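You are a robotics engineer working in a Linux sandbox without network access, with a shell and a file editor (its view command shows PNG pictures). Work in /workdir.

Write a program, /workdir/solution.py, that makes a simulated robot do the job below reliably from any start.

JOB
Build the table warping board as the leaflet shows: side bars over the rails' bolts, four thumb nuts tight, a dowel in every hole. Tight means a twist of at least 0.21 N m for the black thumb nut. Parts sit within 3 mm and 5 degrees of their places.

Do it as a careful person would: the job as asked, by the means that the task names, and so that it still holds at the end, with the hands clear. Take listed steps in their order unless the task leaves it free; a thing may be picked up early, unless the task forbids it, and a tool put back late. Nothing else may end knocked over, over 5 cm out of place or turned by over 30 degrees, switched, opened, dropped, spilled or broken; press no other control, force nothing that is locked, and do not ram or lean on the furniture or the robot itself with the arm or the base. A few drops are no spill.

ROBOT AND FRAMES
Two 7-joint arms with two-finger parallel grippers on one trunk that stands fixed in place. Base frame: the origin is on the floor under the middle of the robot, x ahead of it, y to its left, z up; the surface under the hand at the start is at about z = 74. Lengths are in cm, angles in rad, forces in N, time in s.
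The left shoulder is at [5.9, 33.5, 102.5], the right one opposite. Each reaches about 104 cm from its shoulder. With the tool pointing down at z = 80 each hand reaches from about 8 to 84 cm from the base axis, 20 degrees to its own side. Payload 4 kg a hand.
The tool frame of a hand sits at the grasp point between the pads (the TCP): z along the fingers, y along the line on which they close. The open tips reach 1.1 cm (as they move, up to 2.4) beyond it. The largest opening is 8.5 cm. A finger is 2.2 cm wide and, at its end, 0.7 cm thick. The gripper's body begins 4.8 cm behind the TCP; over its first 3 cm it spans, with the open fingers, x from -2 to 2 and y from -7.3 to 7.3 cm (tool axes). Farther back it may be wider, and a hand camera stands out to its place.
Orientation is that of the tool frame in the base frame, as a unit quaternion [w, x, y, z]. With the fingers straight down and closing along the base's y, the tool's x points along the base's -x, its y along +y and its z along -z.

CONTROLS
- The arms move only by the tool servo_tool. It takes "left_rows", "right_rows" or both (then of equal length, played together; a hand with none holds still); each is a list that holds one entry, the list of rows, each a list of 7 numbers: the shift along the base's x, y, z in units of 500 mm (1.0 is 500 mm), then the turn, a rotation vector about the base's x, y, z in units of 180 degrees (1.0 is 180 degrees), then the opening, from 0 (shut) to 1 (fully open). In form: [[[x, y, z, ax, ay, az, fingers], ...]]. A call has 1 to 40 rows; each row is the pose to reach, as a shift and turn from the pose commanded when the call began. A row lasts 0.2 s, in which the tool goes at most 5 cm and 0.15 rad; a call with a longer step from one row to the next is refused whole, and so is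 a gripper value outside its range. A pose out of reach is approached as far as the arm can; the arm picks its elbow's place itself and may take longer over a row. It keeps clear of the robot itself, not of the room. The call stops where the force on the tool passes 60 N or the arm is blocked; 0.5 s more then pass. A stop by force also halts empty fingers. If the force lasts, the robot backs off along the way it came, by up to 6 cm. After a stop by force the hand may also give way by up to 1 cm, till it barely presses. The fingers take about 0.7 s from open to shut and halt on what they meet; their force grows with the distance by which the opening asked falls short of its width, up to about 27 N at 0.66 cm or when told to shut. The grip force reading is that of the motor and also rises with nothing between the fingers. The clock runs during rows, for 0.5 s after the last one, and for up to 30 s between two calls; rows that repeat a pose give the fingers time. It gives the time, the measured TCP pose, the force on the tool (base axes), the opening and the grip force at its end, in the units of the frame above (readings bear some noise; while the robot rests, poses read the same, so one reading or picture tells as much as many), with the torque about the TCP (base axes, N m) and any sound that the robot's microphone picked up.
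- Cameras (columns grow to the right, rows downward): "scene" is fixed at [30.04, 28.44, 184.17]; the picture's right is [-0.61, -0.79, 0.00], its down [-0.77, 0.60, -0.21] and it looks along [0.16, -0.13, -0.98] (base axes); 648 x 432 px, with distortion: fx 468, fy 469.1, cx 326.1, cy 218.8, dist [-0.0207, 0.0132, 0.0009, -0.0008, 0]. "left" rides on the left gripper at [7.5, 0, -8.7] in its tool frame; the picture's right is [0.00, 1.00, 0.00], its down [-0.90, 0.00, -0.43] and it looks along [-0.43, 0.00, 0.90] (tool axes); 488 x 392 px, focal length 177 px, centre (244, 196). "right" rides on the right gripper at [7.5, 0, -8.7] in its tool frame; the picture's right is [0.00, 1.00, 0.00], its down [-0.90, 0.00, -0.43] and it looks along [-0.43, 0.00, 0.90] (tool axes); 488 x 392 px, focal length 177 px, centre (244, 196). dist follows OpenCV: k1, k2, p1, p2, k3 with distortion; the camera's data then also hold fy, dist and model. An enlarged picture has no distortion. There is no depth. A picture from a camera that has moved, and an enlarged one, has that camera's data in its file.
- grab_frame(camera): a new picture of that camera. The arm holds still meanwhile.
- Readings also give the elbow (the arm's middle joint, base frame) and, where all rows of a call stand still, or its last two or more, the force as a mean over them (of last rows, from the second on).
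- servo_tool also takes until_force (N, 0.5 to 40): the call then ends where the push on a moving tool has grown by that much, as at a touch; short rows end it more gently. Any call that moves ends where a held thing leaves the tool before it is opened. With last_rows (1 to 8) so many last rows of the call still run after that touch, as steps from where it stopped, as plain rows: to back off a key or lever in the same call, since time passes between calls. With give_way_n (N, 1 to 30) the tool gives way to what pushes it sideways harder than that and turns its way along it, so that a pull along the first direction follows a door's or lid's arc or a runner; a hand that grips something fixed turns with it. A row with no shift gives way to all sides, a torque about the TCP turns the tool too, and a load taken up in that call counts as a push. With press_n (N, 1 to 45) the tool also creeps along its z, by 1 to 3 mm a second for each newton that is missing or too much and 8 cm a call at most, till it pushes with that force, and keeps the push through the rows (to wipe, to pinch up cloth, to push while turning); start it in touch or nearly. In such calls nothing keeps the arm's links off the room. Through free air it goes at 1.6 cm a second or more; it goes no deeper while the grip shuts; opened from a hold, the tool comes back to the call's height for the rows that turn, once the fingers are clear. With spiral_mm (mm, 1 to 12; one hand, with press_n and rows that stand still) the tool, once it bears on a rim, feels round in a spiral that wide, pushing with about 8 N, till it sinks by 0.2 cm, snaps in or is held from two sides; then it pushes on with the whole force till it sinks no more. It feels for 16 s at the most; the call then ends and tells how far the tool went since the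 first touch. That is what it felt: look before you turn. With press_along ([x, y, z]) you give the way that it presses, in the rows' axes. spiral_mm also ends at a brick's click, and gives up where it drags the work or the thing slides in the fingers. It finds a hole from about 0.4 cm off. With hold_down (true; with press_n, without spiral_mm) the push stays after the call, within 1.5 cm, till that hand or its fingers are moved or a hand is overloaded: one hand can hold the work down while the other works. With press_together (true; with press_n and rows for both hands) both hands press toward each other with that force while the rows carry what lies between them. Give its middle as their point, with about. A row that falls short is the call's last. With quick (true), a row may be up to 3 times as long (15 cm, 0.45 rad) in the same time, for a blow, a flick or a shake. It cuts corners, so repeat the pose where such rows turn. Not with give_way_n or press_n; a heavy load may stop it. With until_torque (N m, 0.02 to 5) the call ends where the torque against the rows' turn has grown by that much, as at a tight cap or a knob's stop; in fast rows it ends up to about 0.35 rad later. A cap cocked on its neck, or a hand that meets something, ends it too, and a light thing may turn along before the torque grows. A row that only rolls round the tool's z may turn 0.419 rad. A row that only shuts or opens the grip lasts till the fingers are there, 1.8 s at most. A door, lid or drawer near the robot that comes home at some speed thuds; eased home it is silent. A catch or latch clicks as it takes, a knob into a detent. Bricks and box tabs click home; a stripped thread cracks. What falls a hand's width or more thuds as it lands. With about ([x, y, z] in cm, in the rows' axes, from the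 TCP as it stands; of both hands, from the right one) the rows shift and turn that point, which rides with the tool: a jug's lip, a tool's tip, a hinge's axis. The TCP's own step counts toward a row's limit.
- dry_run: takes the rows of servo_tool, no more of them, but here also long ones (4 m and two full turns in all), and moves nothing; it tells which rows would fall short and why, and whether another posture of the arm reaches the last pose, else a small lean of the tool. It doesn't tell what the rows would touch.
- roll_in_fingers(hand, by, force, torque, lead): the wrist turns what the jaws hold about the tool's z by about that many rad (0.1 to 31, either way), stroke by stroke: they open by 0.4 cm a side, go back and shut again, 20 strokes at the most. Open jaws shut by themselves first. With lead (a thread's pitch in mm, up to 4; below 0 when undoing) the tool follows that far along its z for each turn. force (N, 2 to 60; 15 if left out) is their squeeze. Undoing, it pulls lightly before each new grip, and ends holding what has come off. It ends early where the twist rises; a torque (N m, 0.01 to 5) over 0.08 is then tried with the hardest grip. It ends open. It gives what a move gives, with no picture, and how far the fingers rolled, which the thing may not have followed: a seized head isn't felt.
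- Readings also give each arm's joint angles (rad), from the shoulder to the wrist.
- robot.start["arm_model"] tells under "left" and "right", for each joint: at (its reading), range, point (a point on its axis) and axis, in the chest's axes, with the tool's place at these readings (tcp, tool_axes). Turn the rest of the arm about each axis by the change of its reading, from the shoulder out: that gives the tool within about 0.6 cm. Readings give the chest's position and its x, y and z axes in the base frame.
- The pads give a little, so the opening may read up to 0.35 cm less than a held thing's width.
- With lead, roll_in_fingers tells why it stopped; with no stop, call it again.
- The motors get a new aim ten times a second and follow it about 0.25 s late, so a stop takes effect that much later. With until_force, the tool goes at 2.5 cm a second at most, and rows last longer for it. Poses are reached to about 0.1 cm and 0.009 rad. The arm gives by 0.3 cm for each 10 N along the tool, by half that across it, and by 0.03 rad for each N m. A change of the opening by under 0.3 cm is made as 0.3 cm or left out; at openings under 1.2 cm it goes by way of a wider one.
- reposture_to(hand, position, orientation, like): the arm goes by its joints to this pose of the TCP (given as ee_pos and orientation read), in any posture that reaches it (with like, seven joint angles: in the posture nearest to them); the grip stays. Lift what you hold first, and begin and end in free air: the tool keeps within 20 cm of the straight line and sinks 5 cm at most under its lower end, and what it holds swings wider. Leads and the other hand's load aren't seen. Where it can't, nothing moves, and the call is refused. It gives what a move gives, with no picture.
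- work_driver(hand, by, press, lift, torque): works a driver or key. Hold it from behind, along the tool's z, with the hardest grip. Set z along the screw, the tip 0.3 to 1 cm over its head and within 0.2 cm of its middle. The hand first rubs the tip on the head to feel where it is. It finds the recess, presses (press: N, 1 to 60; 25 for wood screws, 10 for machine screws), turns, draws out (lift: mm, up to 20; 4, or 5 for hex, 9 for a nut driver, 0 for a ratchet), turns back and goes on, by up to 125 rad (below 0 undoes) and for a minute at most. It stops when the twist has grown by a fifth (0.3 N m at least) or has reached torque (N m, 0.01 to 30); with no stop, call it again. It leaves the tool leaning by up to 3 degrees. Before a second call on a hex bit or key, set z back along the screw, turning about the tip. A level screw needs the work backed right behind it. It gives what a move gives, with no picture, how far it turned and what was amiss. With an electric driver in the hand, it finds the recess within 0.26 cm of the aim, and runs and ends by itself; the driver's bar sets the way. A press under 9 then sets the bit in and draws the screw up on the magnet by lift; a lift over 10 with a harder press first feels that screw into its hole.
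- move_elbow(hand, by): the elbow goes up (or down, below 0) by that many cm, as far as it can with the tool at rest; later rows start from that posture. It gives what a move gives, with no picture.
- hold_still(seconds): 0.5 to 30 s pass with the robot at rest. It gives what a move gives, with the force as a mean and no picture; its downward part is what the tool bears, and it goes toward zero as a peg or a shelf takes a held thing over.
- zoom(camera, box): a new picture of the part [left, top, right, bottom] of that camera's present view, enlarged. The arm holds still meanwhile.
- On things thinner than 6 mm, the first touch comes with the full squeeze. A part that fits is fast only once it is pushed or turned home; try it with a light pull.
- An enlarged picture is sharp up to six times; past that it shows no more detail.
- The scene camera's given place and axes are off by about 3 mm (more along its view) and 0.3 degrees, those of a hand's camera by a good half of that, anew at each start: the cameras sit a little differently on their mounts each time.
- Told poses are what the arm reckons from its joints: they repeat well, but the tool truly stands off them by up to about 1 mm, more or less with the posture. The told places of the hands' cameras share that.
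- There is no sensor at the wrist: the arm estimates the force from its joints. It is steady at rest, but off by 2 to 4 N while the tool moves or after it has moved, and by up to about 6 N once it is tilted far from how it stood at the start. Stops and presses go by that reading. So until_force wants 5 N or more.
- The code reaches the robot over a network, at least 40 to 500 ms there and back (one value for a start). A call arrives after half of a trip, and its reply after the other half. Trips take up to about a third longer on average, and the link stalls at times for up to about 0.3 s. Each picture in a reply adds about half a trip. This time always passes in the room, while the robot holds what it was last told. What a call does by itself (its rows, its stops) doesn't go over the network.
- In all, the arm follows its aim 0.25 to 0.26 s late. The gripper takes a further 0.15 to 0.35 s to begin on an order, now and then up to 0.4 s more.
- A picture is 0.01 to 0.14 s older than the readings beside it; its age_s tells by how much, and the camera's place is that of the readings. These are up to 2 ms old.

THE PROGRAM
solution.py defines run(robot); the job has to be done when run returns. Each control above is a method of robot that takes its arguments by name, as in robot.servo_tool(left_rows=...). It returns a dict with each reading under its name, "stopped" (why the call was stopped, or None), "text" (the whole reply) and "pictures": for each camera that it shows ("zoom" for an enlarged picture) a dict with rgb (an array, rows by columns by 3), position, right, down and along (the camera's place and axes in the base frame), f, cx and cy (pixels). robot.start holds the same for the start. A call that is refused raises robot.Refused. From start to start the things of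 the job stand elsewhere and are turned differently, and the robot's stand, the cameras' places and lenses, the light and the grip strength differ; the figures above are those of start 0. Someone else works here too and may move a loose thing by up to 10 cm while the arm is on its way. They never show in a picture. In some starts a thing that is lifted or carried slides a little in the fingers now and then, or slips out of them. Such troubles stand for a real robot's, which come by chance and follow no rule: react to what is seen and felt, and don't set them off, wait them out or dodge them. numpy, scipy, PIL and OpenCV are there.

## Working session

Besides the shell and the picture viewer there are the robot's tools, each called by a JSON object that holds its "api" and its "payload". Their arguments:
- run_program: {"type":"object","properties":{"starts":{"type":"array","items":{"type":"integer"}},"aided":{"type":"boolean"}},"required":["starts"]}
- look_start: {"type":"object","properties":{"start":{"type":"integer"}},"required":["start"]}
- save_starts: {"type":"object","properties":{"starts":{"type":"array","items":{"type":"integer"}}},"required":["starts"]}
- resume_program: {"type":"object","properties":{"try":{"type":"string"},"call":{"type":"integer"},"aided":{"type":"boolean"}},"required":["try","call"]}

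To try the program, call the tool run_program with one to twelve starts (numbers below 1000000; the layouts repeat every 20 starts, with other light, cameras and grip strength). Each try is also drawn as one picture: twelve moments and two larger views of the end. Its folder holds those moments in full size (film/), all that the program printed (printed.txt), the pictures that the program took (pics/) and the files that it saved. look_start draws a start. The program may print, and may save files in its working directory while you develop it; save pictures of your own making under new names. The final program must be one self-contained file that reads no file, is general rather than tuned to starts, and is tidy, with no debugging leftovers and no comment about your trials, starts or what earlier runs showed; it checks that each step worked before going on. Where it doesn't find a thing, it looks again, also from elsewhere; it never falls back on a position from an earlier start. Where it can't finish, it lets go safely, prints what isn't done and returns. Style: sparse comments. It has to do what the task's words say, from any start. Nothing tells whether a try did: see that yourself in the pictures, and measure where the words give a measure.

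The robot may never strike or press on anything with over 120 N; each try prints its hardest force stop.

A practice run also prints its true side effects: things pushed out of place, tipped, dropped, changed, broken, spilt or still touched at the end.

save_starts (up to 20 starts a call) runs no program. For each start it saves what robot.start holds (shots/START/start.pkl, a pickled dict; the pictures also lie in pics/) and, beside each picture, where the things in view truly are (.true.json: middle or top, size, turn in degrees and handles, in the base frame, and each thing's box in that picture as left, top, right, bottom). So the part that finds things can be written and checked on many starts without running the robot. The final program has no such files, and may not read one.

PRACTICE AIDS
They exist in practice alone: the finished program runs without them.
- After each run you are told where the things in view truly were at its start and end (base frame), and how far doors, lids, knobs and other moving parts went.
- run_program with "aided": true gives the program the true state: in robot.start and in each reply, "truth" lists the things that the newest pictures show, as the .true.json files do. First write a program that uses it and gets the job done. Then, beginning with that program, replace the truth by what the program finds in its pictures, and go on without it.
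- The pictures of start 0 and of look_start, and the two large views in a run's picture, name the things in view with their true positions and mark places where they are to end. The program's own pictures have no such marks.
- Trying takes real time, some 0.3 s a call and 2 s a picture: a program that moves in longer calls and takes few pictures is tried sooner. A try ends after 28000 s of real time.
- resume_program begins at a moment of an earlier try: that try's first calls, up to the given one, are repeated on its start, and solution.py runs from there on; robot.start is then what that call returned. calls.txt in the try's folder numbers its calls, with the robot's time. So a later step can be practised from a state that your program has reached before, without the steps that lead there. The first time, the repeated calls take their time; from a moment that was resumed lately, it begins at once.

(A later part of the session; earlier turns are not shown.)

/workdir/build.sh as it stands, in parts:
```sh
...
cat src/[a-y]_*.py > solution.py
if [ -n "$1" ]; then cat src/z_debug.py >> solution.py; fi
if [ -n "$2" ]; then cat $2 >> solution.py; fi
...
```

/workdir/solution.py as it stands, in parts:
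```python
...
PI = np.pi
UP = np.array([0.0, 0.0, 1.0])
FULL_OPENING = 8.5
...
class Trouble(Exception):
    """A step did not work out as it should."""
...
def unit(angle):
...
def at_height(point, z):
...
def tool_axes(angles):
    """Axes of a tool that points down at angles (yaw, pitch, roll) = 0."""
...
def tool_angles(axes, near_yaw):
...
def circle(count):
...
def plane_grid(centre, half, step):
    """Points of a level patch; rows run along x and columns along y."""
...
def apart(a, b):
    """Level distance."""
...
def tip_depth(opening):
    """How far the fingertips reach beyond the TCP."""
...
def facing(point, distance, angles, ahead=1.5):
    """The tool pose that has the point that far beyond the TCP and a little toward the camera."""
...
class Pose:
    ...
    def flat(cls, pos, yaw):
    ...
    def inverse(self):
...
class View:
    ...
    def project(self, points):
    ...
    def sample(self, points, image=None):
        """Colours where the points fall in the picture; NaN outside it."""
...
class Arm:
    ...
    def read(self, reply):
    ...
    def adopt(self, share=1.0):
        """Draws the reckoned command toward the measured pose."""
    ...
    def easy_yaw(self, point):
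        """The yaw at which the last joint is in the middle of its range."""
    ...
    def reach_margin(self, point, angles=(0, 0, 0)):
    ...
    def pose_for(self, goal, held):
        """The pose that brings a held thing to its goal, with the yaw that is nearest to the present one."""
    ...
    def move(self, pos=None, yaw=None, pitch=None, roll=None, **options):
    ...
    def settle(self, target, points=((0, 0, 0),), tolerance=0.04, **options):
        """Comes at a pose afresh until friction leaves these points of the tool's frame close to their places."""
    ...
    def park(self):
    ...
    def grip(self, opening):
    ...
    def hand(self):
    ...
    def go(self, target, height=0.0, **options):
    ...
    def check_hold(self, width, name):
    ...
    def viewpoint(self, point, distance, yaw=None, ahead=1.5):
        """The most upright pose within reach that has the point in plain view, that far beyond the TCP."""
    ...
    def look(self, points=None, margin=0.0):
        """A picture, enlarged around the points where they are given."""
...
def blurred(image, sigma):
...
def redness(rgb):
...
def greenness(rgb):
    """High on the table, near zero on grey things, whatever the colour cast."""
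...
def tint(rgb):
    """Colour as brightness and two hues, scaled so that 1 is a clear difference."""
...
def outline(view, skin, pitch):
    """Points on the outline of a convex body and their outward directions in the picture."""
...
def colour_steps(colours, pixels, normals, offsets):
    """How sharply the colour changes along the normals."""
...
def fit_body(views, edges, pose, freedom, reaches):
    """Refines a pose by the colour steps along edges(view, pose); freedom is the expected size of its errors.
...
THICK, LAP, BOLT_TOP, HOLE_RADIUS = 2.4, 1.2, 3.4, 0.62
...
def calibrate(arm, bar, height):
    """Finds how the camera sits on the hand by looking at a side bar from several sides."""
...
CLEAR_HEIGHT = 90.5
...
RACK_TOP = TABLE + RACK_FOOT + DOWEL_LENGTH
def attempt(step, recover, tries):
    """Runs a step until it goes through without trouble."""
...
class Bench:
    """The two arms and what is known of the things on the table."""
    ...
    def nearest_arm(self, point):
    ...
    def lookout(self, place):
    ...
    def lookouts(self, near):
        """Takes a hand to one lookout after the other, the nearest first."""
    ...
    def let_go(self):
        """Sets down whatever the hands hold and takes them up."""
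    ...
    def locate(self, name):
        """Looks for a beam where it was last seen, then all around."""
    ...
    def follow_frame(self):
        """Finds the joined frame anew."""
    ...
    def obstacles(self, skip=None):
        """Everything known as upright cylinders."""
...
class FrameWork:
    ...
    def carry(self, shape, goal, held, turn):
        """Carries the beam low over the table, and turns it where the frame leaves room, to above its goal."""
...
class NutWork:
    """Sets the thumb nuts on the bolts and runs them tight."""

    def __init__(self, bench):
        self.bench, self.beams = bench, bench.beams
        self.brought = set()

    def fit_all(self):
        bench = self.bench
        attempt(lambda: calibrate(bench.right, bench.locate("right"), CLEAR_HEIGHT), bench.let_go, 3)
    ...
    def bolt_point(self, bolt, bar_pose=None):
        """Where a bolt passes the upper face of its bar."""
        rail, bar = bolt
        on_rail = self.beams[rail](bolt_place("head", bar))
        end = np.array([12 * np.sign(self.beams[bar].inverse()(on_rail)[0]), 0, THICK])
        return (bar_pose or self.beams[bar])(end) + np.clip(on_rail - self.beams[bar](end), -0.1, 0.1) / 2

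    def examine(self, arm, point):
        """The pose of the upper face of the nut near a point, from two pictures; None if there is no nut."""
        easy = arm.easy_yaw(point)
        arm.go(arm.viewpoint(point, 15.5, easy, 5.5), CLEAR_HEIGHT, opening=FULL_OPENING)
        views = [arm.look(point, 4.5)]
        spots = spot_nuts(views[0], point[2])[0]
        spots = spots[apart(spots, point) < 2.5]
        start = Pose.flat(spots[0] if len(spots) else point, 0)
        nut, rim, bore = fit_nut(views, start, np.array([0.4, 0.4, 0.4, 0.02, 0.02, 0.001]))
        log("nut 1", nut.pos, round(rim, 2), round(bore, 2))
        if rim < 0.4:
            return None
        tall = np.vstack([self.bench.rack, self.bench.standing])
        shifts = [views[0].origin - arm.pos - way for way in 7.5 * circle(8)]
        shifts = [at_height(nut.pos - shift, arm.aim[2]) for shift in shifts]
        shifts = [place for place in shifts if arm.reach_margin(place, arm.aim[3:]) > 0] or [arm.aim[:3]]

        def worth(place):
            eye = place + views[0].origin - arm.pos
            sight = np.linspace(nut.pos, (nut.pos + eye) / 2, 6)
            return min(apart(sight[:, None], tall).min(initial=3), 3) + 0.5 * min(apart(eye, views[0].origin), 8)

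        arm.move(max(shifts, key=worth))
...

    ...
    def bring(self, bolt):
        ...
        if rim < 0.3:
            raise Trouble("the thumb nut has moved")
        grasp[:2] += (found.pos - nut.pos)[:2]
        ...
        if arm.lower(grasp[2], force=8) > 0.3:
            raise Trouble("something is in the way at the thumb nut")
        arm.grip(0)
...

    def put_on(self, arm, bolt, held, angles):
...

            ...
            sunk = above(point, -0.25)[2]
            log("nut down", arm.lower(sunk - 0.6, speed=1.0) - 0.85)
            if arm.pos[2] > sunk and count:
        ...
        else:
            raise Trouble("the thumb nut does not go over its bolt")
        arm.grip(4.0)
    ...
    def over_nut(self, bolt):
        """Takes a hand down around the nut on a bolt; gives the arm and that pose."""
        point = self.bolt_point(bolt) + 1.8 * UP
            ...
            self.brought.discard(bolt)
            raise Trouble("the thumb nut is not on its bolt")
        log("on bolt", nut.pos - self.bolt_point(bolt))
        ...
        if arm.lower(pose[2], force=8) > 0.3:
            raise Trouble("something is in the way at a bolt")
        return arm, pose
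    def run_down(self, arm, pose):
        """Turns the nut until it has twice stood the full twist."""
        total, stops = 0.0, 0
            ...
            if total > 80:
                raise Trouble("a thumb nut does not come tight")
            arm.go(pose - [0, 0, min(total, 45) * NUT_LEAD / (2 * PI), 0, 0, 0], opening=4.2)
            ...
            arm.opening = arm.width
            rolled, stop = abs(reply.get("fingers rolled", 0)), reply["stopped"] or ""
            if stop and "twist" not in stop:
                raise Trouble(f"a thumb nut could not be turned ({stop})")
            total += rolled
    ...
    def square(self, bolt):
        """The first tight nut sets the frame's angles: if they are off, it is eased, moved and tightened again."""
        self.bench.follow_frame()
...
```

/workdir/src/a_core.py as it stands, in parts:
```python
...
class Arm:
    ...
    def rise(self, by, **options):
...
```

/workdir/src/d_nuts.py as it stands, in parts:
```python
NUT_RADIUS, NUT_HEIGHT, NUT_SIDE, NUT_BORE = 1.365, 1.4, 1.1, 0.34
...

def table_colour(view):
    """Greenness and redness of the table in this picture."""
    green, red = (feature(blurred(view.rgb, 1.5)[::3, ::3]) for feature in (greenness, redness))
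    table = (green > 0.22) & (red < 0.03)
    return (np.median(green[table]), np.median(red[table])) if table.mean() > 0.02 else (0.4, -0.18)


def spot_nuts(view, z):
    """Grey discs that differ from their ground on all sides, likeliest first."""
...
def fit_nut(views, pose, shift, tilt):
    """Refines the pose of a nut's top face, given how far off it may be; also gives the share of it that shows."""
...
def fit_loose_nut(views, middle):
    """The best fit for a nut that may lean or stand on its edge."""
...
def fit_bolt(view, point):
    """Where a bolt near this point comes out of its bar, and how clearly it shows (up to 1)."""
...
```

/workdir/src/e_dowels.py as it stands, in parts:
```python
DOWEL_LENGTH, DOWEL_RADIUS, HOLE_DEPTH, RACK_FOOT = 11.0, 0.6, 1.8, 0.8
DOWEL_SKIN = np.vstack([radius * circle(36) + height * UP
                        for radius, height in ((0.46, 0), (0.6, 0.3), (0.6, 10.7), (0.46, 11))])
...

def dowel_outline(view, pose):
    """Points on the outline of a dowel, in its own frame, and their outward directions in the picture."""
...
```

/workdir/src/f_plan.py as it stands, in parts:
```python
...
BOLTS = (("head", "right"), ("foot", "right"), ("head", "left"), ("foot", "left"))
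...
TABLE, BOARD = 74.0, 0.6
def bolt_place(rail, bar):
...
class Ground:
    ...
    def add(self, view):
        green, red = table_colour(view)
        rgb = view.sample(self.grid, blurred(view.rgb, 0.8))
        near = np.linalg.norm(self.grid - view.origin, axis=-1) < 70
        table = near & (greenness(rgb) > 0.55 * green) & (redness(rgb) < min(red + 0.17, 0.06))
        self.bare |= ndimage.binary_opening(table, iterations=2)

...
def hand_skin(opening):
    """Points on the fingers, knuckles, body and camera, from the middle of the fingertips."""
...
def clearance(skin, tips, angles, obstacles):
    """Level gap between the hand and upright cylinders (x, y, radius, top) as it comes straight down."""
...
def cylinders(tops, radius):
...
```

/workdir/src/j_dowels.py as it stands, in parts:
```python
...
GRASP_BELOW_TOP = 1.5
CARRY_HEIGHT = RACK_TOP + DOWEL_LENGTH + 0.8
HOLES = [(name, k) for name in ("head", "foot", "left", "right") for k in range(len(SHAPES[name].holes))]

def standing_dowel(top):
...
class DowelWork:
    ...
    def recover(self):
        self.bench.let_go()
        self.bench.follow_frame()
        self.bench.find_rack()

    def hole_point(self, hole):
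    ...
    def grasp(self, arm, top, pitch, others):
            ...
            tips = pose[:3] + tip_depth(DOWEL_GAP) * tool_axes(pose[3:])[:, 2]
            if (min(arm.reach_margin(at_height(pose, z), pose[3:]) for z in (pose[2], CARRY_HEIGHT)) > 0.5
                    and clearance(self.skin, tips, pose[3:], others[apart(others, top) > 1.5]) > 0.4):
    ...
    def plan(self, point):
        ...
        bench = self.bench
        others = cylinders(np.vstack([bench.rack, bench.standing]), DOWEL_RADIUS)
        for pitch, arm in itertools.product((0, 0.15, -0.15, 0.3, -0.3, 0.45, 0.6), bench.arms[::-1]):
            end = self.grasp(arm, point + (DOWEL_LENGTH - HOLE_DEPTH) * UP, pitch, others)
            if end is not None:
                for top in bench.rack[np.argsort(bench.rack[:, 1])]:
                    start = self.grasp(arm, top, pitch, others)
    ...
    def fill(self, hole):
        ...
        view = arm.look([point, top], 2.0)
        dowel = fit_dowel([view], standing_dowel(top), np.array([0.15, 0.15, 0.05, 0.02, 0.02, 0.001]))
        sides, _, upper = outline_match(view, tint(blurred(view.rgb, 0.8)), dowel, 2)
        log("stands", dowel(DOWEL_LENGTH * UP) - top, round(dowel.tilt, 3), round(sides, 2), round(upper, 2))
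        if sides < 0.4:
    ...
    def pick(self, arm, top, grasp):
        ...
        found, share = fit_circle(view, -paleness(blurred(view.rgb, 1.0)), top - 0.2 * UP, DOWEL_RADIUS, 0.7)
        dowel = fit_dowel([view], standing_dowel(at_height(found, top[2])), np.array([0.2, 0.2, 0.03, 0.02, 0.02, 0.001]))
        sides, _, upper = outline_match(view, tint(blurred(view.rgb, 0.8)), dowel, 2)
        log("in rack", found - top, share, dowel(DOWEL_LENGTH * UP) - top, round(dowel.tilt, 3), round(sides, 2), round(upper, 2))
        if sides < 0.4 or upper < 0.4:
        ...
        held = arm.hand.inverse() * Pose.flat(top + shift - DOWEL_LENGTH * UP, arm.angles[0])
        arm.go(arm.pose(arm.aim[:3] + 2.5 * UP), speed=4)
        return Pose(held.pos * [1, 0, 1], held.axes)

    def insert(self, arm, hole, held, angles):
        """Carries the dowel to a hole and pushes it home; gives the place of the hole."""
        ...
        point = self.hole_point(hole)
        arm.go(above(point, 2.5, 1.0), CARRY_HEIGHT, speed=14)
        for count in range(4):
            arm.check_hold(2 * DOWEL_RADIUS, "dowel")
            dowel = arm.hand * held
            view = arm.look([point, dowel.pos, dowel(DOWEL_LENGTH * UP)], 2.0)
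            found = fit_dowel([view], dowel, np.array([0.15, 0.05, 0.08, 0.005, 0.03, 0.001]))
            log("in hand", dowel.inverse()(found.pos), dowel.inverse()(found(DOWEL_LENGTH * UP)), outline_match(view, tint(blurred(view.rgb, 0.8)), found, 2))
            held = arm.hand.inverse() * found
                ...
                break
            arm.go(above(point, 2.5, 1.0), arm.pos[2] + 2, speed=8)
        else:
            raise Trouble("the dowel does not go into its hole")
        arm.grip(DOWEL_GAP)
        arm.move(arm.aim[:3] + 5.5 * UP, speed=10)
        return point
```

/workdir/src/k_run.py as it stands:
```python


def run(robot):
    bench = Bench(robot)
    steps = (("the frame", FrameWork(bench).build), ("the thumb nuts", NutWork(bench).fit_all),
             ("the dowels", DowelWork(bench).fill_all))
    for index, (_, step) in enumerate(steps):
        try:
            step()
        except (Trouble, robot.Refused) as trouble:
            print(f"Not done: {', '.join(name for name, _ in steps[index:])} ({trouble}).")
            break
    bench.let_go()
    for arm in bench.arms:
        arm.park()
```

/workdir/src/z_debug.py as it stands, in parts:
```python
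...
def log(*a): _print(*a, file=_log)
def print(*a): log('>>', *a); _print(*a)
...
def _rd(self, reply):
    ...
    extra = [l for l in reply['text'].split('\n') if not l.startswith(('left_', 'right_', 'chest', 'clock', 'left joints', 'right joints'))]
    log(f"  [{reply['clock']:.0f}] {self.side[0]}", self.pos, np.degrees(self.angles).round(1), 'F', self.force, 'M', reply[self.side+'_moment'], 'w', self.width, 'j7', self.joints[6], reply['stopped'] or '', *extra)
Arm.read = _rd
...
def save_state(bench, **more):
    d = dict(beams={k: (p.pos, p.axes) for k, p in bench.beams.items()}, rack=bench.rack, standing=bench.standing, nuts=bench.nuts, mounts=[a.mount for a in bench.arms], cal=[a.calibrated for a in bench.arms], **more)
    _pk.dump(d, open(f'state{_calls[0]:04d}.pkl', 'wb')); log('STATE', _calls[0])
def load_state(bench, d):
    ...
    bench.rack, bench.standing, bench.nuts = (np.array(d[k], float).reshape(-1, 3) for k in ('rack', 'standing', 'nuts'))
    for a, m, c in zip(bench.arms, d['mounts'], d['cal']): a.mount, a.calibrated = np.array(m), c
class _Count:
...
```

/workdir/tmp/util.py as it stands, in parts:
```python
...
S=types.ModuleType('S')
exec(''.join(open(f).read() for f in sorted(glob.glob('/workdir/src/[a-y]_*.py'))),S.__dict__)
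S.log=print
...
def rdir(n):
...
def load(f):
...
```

```bash
cd /workdir && cat > src/i_nuts.py <<'EOF'


NUT_WIDTH, NUT_LEAD, NUT_TORQUE = 2.68, 0.1, 0.33
NUT_BODY = NUT_RADIUS * circle(8) - NUT_HEIGHT * UP
PITCHES = (0, 0.15, -0.15, 0.3, -0.3, 0.45, -0.45, 0.6, -0.6, 0.78, -0.78)


def detours(start, end):
    """The straight way and ways that swing out to either side of it."""
    way = end - start
    aside = np.r_[unit(np.arctan2(way[1], way[0]) + PI / 2), 0, 0, 0]
    return [[end]] + [[start + share * way + swing * aside, end]
                      for share in (0.0, 0.25, 0.5) for swing in (-20, -12, -6, 6, 12, 20)]


class NutWork:
    """Sets the thumb nuts on the bolts and runs them tight."""

    def __init__(self, bench):
        self.bench, self.beams = bench, bench.beams
        self.brought = set()
        self.skins = {opening: hand_skin(opening) for opening in (4.2, 3.4)}

    def fit_all(self):
        bench = self.bench
        attempt(lambda: calibrate(bench.right, bench.locate("right"), CLEAR_HEIGHT), bench.let_go, 3)
        attempt(bench.find_rack, bench.let_go, 2)
        for bolt in BOLTS:
            attempt(lambda: self.fit(bolt), self.recover, 8)

    def recover(self):
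        """Looks for the nut where the lower hand is."""
        place = min(self.bench.arms, key=lambda arm: arm.pos[2]).pos
        self.bench.let_go()
        self.bench.spot_nuts(self.bench.lookout(np.maximum(place - [3, 0, 0], [32, -40, 0])))

    def fit(self, bolt):
        self.bench.follow_frame()
        for _ in range(4):
            if bolt not in self.brought:
                self.bring(bolt)
        self.tighten(bolt)
        for _ in range(3):
            if len(self.brought) > 1 or self.square(bolt):
                break

    def bolt_point(self, bolt):
        """Where a bolt passes the upper face of its bar."""
        rail, bar = bolt
        on_rail = self.beams[rail](bolt_place("head", bar))
        on_bar = self.beams[bar]([12 * np.sign(self.beams[bar].inverse()(on_rail)[0]), 0, THICK])
        return on_bar + np.clip(on_rail - on_bar, -0.1, 0.1) / 2

    def examine(self, arm, point):
        """The pose of the upper face of the nut near a point, from two pictures; None if there is no nut."""
        arm.go(arm.viewpoint(point, 15.5, ahead=5.5), CLEAR_HEIGHT, opening=FULL_OPENING)
        views = [arm.look(point, 4.5)]
        spots = spot_nuts(views[0], point[2])[0]
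        spots = spots[apart(spots, point) < 2.5]
        nut, share = fit_nut(views, Pose.flat(spots[0] if len(spots) else point, 0), 0.5, 0.05)
        log("nut 1", nut.pos, round(share, 2))
        if share < 0.55 and not len(spots):
            return None
        eye = views[0].origin - arm.pos
        places = [at_height(nut.pos - eye + way, arm.aim[2]) for way in 7.5 * circle(8)]
        places = [place for place in places if arm.reach_margin(place, arm.aim[3:]) > 0] or [arm.aim[:3]]

        def worth(place):
            sight = np.linspace(nut.pos, (nut.pos + place + eye) / 2, 6)
            return apart(sight[:, None], self.bench.dowels()).min(initial=3) + 0.5 * min(apart(place, arm.pos), 8)

        arm.move(max(places, key=worth))
        views.append(arm.look(nut.pos, 3.0))
        nut, share = fit_loose_nut(views, nut(-NUT_SIDE / 2 * UP))
        log("nut 2", nut.pos, round(nut.tilt, 3), round(share, 2))
        return nut if share > 0.68 and nut.pos[2] > TABLE + 0.8 else None

    def loose_nuts(self, bolt):
        """Finds nuts one by one: first those on the frame, then those that lie well for this bolt."""
        bench = self.bench
        places = bench.lookouts(bench.rack.mean(0) - [8, 0, 0])
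        fitted = np.reshape([self.bolt_point(other) for other in self.brought], (-1, 3))
        passed = fitted
        while True:
            spots = bench.nuts[apart(bench.nuts[:, None], passed).min(1, initial=9) > 2]
            if len(spots):
                on_frame = np.abs(self.beams["head"].inverse()(spots) - [0, -12, 0])[:, :2] < [21, 17]
                far = apart(spots, bench.left.shoulder) * (1 if bolt[1] == "right" else -1)
                point = spots[np.argmax(far + 200 * on_frame.all(1))]
                arm = bench.nearest_arm(at_height(point, CLEAR_HEIGHT))
                nut = self.examine(arm, point)
                passed = np.vstack([passed, point])
                bench.nuts = bench.nuts[apart(bench.nuts, point) > 0]
                if nut is not None and apart(fitted, nut.pos).min(initial=9) > 1:
                    bench.nuts = np.vstack([bench.nuts[apart(bench.nuts, nut.pos) > 2.5], nut.pos])
                    passed = np.vstack([passed, nut.pos])
                    yield nut, arm.look(nut.pos, 6.0)
            elif (arm := next(places, None)) is not None:
                bench.spot_nuts(arm)
            else:
                return

    def grasps(self, nut, view):
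        """The ways to take a nut, best first: gap to other things, arm, opening, pose and pitch against the nut."""
        grid = plane_grid(at_height(nut.pos, TABLE + BOARD), 5.0, 0.5)
        raised = ~bare_table(view, grid, 2.0) & (apart(grid, nut.pos) > NUT_RADIUS + 0.5)
        around = np.vstack([self.bench.obstacles(), cylinders(grid[raised] - 0.25 * UP, 0.1)])
        around = around[(apart(around, nut.pos) > 0.01) & (apart(around, nut.pos) < 18)]
        options = []
        for pitch, spin, depth in itertools.product(PITCHES, np.arange(24) * PI / 12, (1.1, 0.7)):
            axes = nut.axes @ tool_axes((spin, pitch, 0))
            tips = nut(-(depth - 0.7 * abs(np.sin(pitch))) * UP) + 0.5 * abs(np.sin(pitch)) * axes[:, 2]
            if axes[2, 2] > -0.66 or abs(axes[2, 1]) > 0.5:
                continue
            for opening, skin in self.skins.items():
                if (tips + skin @ axes.T)[:, 2].min() < TABLE + 0.1:
                    continue
                gap = clearance(skin, tips, tool_angles(axes, 0), around)
                for arm in self.bench.arms:
                    grasp = np.r_[tips - tip_depth(NUT_WIDTH) * axes[:, 2], tool_angles(axes, arm.easy_yaw(tips))]
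                    turn = abs(grasp[3] - arm.easy_yaw(tips))
                    reach = min(arm.reach_margin(at_height(grasp, z), grasp[3:]) for z in (grasp[2], CLEAR_HEIGHT))
                    if turn < 2.3 and reach > 0.5:
                        worth = 4 * min(gap, 0.5) + depth - 1.5 * abs(pitch) + 0.2 * opening - 0.03 * turn
                        options.append((worth, gap, arm, opening, grasp, pitch))
        return [option[1:] for option in sorted(options, key=lambda option: -option[0])]

    def landing_yaw(self, arm, pitch, point):
        """A yaw at which this hand can set a nut level on a point, or None."""
        dowels = self.bench.dowels()
        for yaw in arm.easy_yaw(point) + np.array([0, 0.5, -0.5, 1, -1, 1.5, -1.5, 2, -2]):
            poses = [facing(point + 2 * UP + back * unit(yaw), 1.4, (yaw, pitch, 0), 0) for back in (0, 2)]
            if all(arm.reach_margin(pose[:3] + lift * UP, pose[3:]) > 0.5 for pose in poses for lift in (0, 11)) \
                    and all(clearance(self.skins[4.2], pose[:3] - 2.4 * UP, pose[3:], dowels) > 0.8 for pose in poses):
                return yaw
        return None

    def plan(self, bolt):
        """A nut and a way to take it to the bolt, or else to a place inside the frame that both arms reach."""
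        relay = self.beams["head"]([6, -12, 0])
        tight_ones = []
        for nut, view in self.loose_nuts(bolt):
            nut = nut if nut.tilt > 0.08 else Pose.flat(nut.pos, 0)
            options = self.grasps(nut, view)
            for point, steepest_pitch in ((self.bolt_point(bolt), 0.3), (relay, 1)):
                yaws = {(arm, pitch): self.landing_yaw(arm, pitch, point) for arm in self.bench.arms
                        for pitch in PITCHES if abs(pitch) <= steepest_pitch}
                for gap, arm, opening, grasp, pitch in options:
                    if yaws.get((arm, pitch)) is not None:
                        found = nut, arm, opening, grasp, pitch, yaws[arm, pitch], relay if point is relay else None
                        if gap > 0.15:
                            return found
                        tight_ones.append((gap, found))
        if not tight_ones:
            raise Trouble("no thumb nut is to be seen within reach")
        return max(tight_ones, key=lambda entry: entry[0])[1]

    def bring(self, bolt):
        nut, arm, opening, grasp, pitch, yaw, relay = self.plan(bolt)
        log("plan", arm.side, opening, grasp[:3], np.degrees(grasp[3:]), pitch, np.degrees(yaw), relay)
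        held = self.pick(arm, nut, opening, grasp, pitch)
        if relay is None:
            self.put_on(arm, held, self.bolt_point(bolt), yaw)
            self.brought.add(bolt)
        else:
            end = arm.pose_for(Pose.flat(relay + NUT_HEIGHT * UP, yaw), held, yaw)
            self.bench.carry(arm, held(NUT_BODY), detours(arm.aim, end))
            arm.lower(end[2] - 0.3)
            self.bench.nuts = np.vstack([self.bench.nuts, relay + NUT_HEIGHT * UP])
        arm.grip(4.0)
        arm.rise(3)

    def pick(self, arm, nut, opening, grasp, pitch):
        """Grips a nut; gives its pose in the hand."""
        across = tool_axes(grasp[3:])[:, 1]
        back = np.r_[UP - across[2] * across, 0, 0, 0]
        arm.go(grasp + 3 * back, CLEAR_HEIGHT, opening=opening, speed=12)
        found, share = fit_nut([arm.look(nut.pos, 3.0)], nut, (0.4, 0.4, 0.05), 0.01)
        log("nut 3", found.pos - nut.pos, share)
        if share < 0.6:
            raise Trouble("the thumb nut has moved")
        grasp = grasp + np.r_[found.pos - nut.pos, 0, 0, 0]
        arm.go(grasp + 1.6 * back, speed=6)
        if arm.lower(grasp[:3], force=8) > 0.3:
            raise Trouble("something is in the way at the thumb nut")
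        arm.grip(0)
        arm.check_hold(NUT_WIDTH, "thumb nut")
        self.bench.nuts = self.bench.nuts[apart(self.bench.nuts, nut.pos) > 1]
        return Pose(arm.hand.inverse()(found.pos) * [1, 0, 1], tool_axes((0, pitch, 0)).T)

    def put_on(self, arm, held, point, yaw):
        """Carries the nut in the fingers to a bolt and lowers it over the tip."""
        def above(gap, back):
            top = point + (BOLT_TOP - THICK + NUT_HEIGHT + gap) * UP + back * unit(yaw)
            return arm.pose_for(Pose.flat(top, yaw), held, yaw)

        def see():
            arm.check_hold(NUT_WIDTH, "thumb nut")
            view = arm.look([point, arm.hand(held.pos)], 2.5)
            nut, share = fit_nut([view], arm.hand * held, (0.3, 0.1, 0.25), (0.01, 0.1))
            log("in hand", (arm.hand * held).inverse()(nut.pos), round(nut.tilt, 3), round(share, 2), nut.pos - point)
            if share < 0.6:
                raise Trouble("the thumb nut cannot be made out in the fingers")
            return view, arm.hand.inverse() * nut

        def sunk():
            return arm.hand(held.pos)[2] < point[2] + BOLT_TOP - THICK + NUT_HEIGHT - 0.25

        self.bench.carry(arm, held(NUT_BODY), detours(arm.aim, above(1.3, 2.0)))
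        for _ in range(3):
            arm.go(above(1.3, 2.0), speed=6)
            view, held = see()
            before = point
            point, clear = fit_bolt(view, point)
            log("bolt", point - before, round(clear, 2))
            if clear < 0.5:
                raise Trouble("the bolt is not where it was")
            # The hand gives a little toward its camera as it presses.
            arm.settle(above(0.3, 0.06), [held(-NUT_HEIGHT * UP)], speed=6)
            arm.lower(above(-0.9, 0)[2], speed=1.0)
            log("nut down", arm.hand(held.pos)[2] - point[2] - 2.4)
            if not sunk():
                arm.move(press_n=8, spiral_mm=4, press_along=[0, 0, -1], rest=2)
                log("spiral", arm.hand(held.pos) - point - 2.4 * UP)
            held = see()[1]
            if sunk() and arm.hand(held.pos)[2] > point[2] + NUT_HEIGHT + 0.2 and apart(arm.hand(held.pos), point) < 1:
                return
            arm.rise(1.5, speed=4)
        raise Trouble("the thumb nut does not go over its bolt")

    def nut_on_bolt(self, bolt):
        """The arm that serves a bolt, and the pose of the nut on it."""
        point = self.bolt_point(bolt) + 1.7 * UP
        arm = self.bench.nearest_arm(point + 1.4 * UP)
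        nut = self.examine(arm, point)
        if nut is None or apart(nut.pos, point) > 1.1 or abs(nut.pos[2] - point[2]) > 0.65 or nut.tilt > 0.25:
            self.brought.discard(bolt)
            raise Trouble("the thumb nut is not on its bolt")
        log("on bolt", nut.pos - self.bolt_point(bolt))
        return arm, nut

    def over_nut(self, bolt):
        """Takes a hand down around the nut on a bolt; gives the arm and that pose."""
        arm, nut = self.nut_on_bolt(bolt)
        pose = arm.pose(nut.pos + (tip_depth(NUT_WIDTH) - 1.0) * UP, arm.easy_yaw(nut.pos) + 1.2)
        arm.go(pose + [0, 0, 1.8, 0, 0, 0], CLEAR_HEIGHT, opening=4.2, speed=12)
        if arm.lower(pose[2], force=8) > 0.3:
            raise Trouble("something is in the way at a bolt")
        return arm, pose

    def run_down(self, arm, pose):
        """Turns the nut until it has twice stood the full twist."""
        total, stops = 0.0, 0
        while stops < 2:
            if total > 80:
                raise Trouble("a thumb nut does not come tight")
            arm.go(pose - [0, 0, min(total, 45) * NUT_LEAD / (2 * PI), 0, 0, 0], opening=4.2)
            reply = self.bench.robot.roll_in_fingers(hand=arm.side, by=5.1, force=15, torque=NUT_TORQUE,
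                                                     lead=10 * NUT_LEAD)
            arm.read(reply)
            arm.adopt()
            arm.opening = arm.width
            rolled, stop = abs(reply.get("fingers rolled", 0)), reply["stopped"] or ""
            if stop and "twist" not in stop:
                raise Trouble(f"a thumb nut could not be turned ({stop})")
            total += max(rolled, 1.0)
            stops = (stops + 1 if rolled < 1.0 else 1) if stop else 0
            log("rolled", round(rolled, 2), round(total, 1), stops, arm.pos - pose[:3])
        arm.rise(3, opening=4.2)

    def tighten(self, bolt):
        self.run_down(*self.over_nut(bolt))
        if self.nut_on_bolt(bolt)[1].pos[2] > self.bolt_point(bolt)[2] + NUT_HEIGHT + 0.33:
            raise Trouble("a thumb nut stops short of its bar")

    def square(self, bolt):
        """The first tight nut sets the frame's angles: if they are off, it is eased, moved and tightened again."""
        self.bench.follow_frame()
        head = self.beams["head"]
        shear = head.inverse()(self.beams["foot"].pos)[0]
        if abs(shear) < 0.14:
            return True
        arm, pose = self.over_nut(bolt)
        arm.move(yaw=pose[3] - 1.2)
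        arm.grip(0)
        arm.move(pose[:3] + 0.02 * UP, pose[3])
        pose[:3] += shear * head.axes[:, 0]
        arm.move(pose[:3], speed=1, rest=2)
        arm.grip(4.2)
        self.run_down(arm, pose)
        return False
EOF
python3 - <<'EOF'
def sub(p,*pairs):
    p='/workdir/src/'+p; s=open(p).read()
    for a,b in pairs:
        assert s.count(a)==1,(p,a,s.count(a))
        s=s.replace(a,b)
    open(p,'w').write(s)
sub('d_nuts.py',('''def table_colour(view):
    """Greenness and redness of the table in this picture."""
    green, red = (feature(blurred(view.rgb, 1.5)[::3, ::3]) for feature in (greenness, redness))
    table = (green > 0.22) & (red < 0.03)
    return (np.median(green[table]), np.median(red[table])) if table.mean() > 0.02 else (0.4, -0.18)
''','''def bare_table(view, points, blur):
    """Whether the picture has the table's colour at the points."""
    green, red = (feature(blurred(view.rgb, 1.5)[::3, ::3]) for feature in (greenness, redness))
    table = (green > 0.22) & (red < 0.03)
    green, red = (np.median(green[table]), np.median(red[table])) if table.mean() > 0.02 else (0.4, -0.18)
    rgb = view.sample(points, blurred(view.rgb, blur))
    return (greenness(rgb) > 0.55 * green) & (redness(rgb) < min(red + 0.17, 0.06))
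'''))
sub('f_plan.py',('''        green, red = table_colour(view)
        rgb = view.sample(self.grid, blurred(view.rgb, 0.8))
''',''),('''        table = near & (greenness(rgb) > 0.55 * green) & (redness(rgb) < min(red + 0.17, 0.06))
        self.bare |= ndimage.binary_opening(table, iterations=2)''','''        self.bare |= ndimage.binary_opening(near & bare_table(view, self.grid, 0.8), iterations=2)'''))
s=open('/workdir/src/e_dowels.py').read()
a=s.index('def dowel_outline')
s=s[:a]+'''def dowel_edges(view, pose):
    return outline(view, pose(DOWEL_SKIN), 0.4)


def outline_match(view, pose):
    """How clearly the picture has edges along a dowel's sides, lower end and upper end (each up to 1)."""
    points, normals = dowel_edges(view, pose)
    steps = colour_steps(tint(blurred(view.rgb, 0.8)), view.project(points), normals, np.arange(-5.0, 5.5))
    edges = np.minimum(steps[:, 3:-3].max(1) / 0.3, 1)
    heights = pose.inverse()(points)[:, 2]
    lower, upper = heights < 0.31, heights > DOWEL_LENGTH - 0.31
    return np.array([edges[part].mean() if part.any() else 0.0 for part in (~lower & ~upper, lower, upper)])


def fit_dowel(views, pose, shift, tilt, reaches=(0.25, 0.12, 0.07)):
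    """Refines a dowel's pose (origin at its lower end), given how far off its upper end and its lean may be."""
    upper = Pose.flat((DOWEL_LENGTH - 1.5) * UP, 0)
    freedom = np.r_[np.broadcast_to(shift, 3), np.broadcast_to(tilt, 2), 0.001]
    found, _ = fit_body(views, lambda view, at: dowel_edges(view, at * upper.inverse()), pose * upper, freedom, reaches)
    return found * upper.inverse()
'''
open('/workdir/src/e_dowels.py','w').write(s)
sub('j_dowels.py',
('CARRY_HEIGHT = RACK_TOP + DOWEL_LENGTH + 0.8\n',''),
('for z in (pose[2], CARRY_HEIGHT))','for z in (pose[2], RACK_TOP + 6))'),
('''        others = cylinders(np.vstack([bench.rack, bench.standing]), DOWEL_RADIUS)
''','''        others = bench.dowels()
'''),
('np.argsort(bench.rack[:, 1])','np.argsort(apart(bench.rack, point))'),
('''        dowel = fit_dowel([view], standing_dowel(top), np.array([0.15, 0.15, 0.05, 0.02, 0.02, 0.001]))
        sides, _, upper = outline_match(view, tint(blurred(view.rgb, 0.8)), dowel, 2)
''','''        dowel = fit_dowel([view], standing_dowel(top), (0.15, 0.15, 0.05), 0.02)
        sides, _, upper = outline_match(view, dowel)
'''),
('''        dowel = fit_dowel([view], standing_dowel(at_height(found, top[2])), np.array([0.2, 0.2, 0.03, 0.02, 0.02, 0.001]))
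        sides, _, upper = outline_match(view, tint(blurred(view.rgb, 0.8)), dowel, 2)
''','''        dowel = fit_dowel([view], standing_dowel(at_height(found, top[2])), (0.2, 0.2, 0.03), 0.02)
        sides, _, upper = outline_match(view, dowel)
'''),
('''        arm.go(arm.pose(arm.aim[:3] + 2.5 * UP), speed=4)
''',''),
('''        arm.go(above(point, 2.5, 1.0), CARRY_HEIGHT, speed=14)
        for count in range(4):
''','''        self.bench.carry(arm, held(0.3 * circle(4)), detours(arm.aim, above(point, 1.5, 1.0)))
        for count in range(4):
            arm.go(above(point, 1.5, 1.0), speed=8)
'''),
('''            found = fit_dowel([view], dowel, np.array([0.15, 0.05, 0.08, 0.005, 0.03, 0.001]))
''','''            found = fit_dowel([view], dowel, (0.15, 0.05, 0.25), (0.005, 0.03), (0.5, 0.25, 0.12, 0.07))
'''),
('outline_match(view, tint(blurred(view.rgb, 0.8)), found, 2))','outline_match(view, found))'),
('''            arm.go(above(point, 2.5, 1.0), arm.pos[2] + 2, speed=8)
''','''            arm.rise(1.5, speed=4)
'''),
('arm.move(arm.aim[:3] + 5.5 * UP, speed=10)','arm.rise(5.5)'))
sub('k_run.py',('''    bench.let_go()
    for arm in bench.arms:
        arm.park()
''','''    for step in (bench.let_go, bench.left.park, bench.right.park):
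        try:
            step()
        except (Trouble, robot.Refused) as trouble:
            print(f"Not done: clearing the hands away ({trouble}).")
'''))
sub('z_debug.py',("'j7', self.joints[6]","'j', self.joints.round(1)"),
("rack=bench.rack,","rack=bench.rack, rack_body=bench.rack_body,"),
("    for a, m, c in","    bench.rack_body = np.array(d.get('rack_body', []), float).reshape(-1, 3)\n    for a, m, c in"))
EOF
./build.sh d; python3 -m pyflakes solution.py 2>&1 | head; python3 - <<'EOF'
import sys,time; sys.path.insert(0,'/workdir/tmp')
from util import *
import pickle
d=pickle.load(open(rdir('24.0')+'/state0170.pkl','rb'))
st=pickle.load(open('/workdir/shots/0/start.pkl','rb'))
class R: start=st
b=S.Bench(R()); b.beams.update({k:S.Pose(*p) for k,p in d['beams'].items()}); b.rack=d['rack']; b.rack_body=np.vstack([d['rack']-9.2*S.UP]*2); b.nuts=d['nuts']
w=S.NutWork(b)
nut=S.Pose.flat([61.78,-28.97,75.39],0); b.nuts=np.vstack([b.nuts[S.apart(b.nuts,nut.pos)>2.5],nut.pos])
w.loose_nuts=lambda bolt: iter([(nut,view('24.0',78))])
for bolt in S.BOLTS[1:3]:
    t=time.time(); r=w.plan(bolt); print(time.time()-t, r[1].side,r[2:])
arm=r[1]; arm.aim=r[3]; held=S.Pose([0,0,1.26],S.tool_axes((0,r[4],0)).T)
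end=arm.pose_for(S.Pose.flat(r[6]+1.4*S.UP,r[5]),held,r[5]); arm.width=2.7
arm.follow=lambda p,**k: print(np.array(p)[:,:4].round(1)) or True
t=time.time(); b.carry(arm,held(S.NUT_BODY),S.detours(arm.aim,end)); print(time.time()-t)
EOF
```

```text
python3.13: No module named pyflakes
4.918003797531128 right (3.4, array([ 62.021, -29.211,  76.651,   2.356,  -0.15 ,   0.   ]), -0.15, np.float64(3.9879057006146788), None)
5.146247863769531 right (3.4, array([ 62.021, -29.211,  76.651,   2.356,  -0.15 ,   0.   ]), -0.15, np.float64(3.947105796592094), array([47.199,  9.516, 74.044]))
carry 26 [80.2, 80.2, 80.2, 79.8, 79.8, 78.8, 78.8, 78.8, 78.8, 78.8, 78.8, 78.8, 80.2, 80.2, 85.1, 85.1, 85.1, 81.8, 81.7, 81.5, 80.1, 80.1, 80.1, 79.1, 78.8, 78.8]
[[ 62.  -29.2  80.2   2.4]]
[[ 63.  -27.5  80.2   2.4]
 [ 63.9 -25.7  80.2   2.5]
 [ 64.9 -24.   79.8   2.5]
 [ 65.8 -22.2  79.8   2.6]
 [ 66.7 -20.5  78.8   2.6]
 [ 67.7 -18.7  78.8   2.7]
 [ 68.6 -17.   78.8   2.7]
 [ 69.6 -15.3  78.8   2.8]
 [ 68.3 -13.8  78.8   2.8]
 [ 67.  -12.3  78.8   2.9]
 [ 65.6 -10.9  78.8   3. ]
 [ 64.3  -9.4  80.2   3. ]
 [ 63.   -7.9  80.2   3.1]
 [ 61.7  -6.5  85.1   3.2]
 [ 60.4  -5.   85.1   3.2]
 [ 59.1  -3.5  85.1   3.3]
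 [ 57.8  -2.1  81.8   3.4]
 [ 56.5  -0.6  81.7   3.5]
 [ 55.2   0.9  81.5   3.5]
 [ 53.9   2.3  80.1   3.6]
 [ 52.6   3.8  80.1   3.7]
 [ 51.3   5.3  80.1   3.7]
 [ 49.9   6.7  79.1   3.8]
 [ 48.6   8.2  78.8   3.9]
 [ 47.3   9.7  78.8   3.9]]
0.5322160720825195
```

```bash
cd /workdir && wc -l src/*.py && cat build.sh
```

```text
  341 src/a_core.py
  145 src/a_image.py
  216 src/b_beams.py
   32 src/c_calib.py
   76 src/d_nuts.py
   45 src/e_dowels.py
  113 src/f_plan.py
  202 src/g_bench.py
  145 src/h_frame.py
  291 src/i_nuts.py
  131 src/j_dowels.py
   17 src/k_run.py
   51 src/z_debug.py
 1805 total
#!/bin/bash
# ./build.sh            final program;  ./build.sh debug [extra.py]
cd /workdir
cat src/[a-y]_*.py > solution.py
if [ -n "$1" ]; then cat src/z_debug.py >> solution.py; fi
if [ -n "$2" ]; then cat $2 >> solution.py; fi
python3 -c "import ast;ast.parse(open('solution.py').read())"
```

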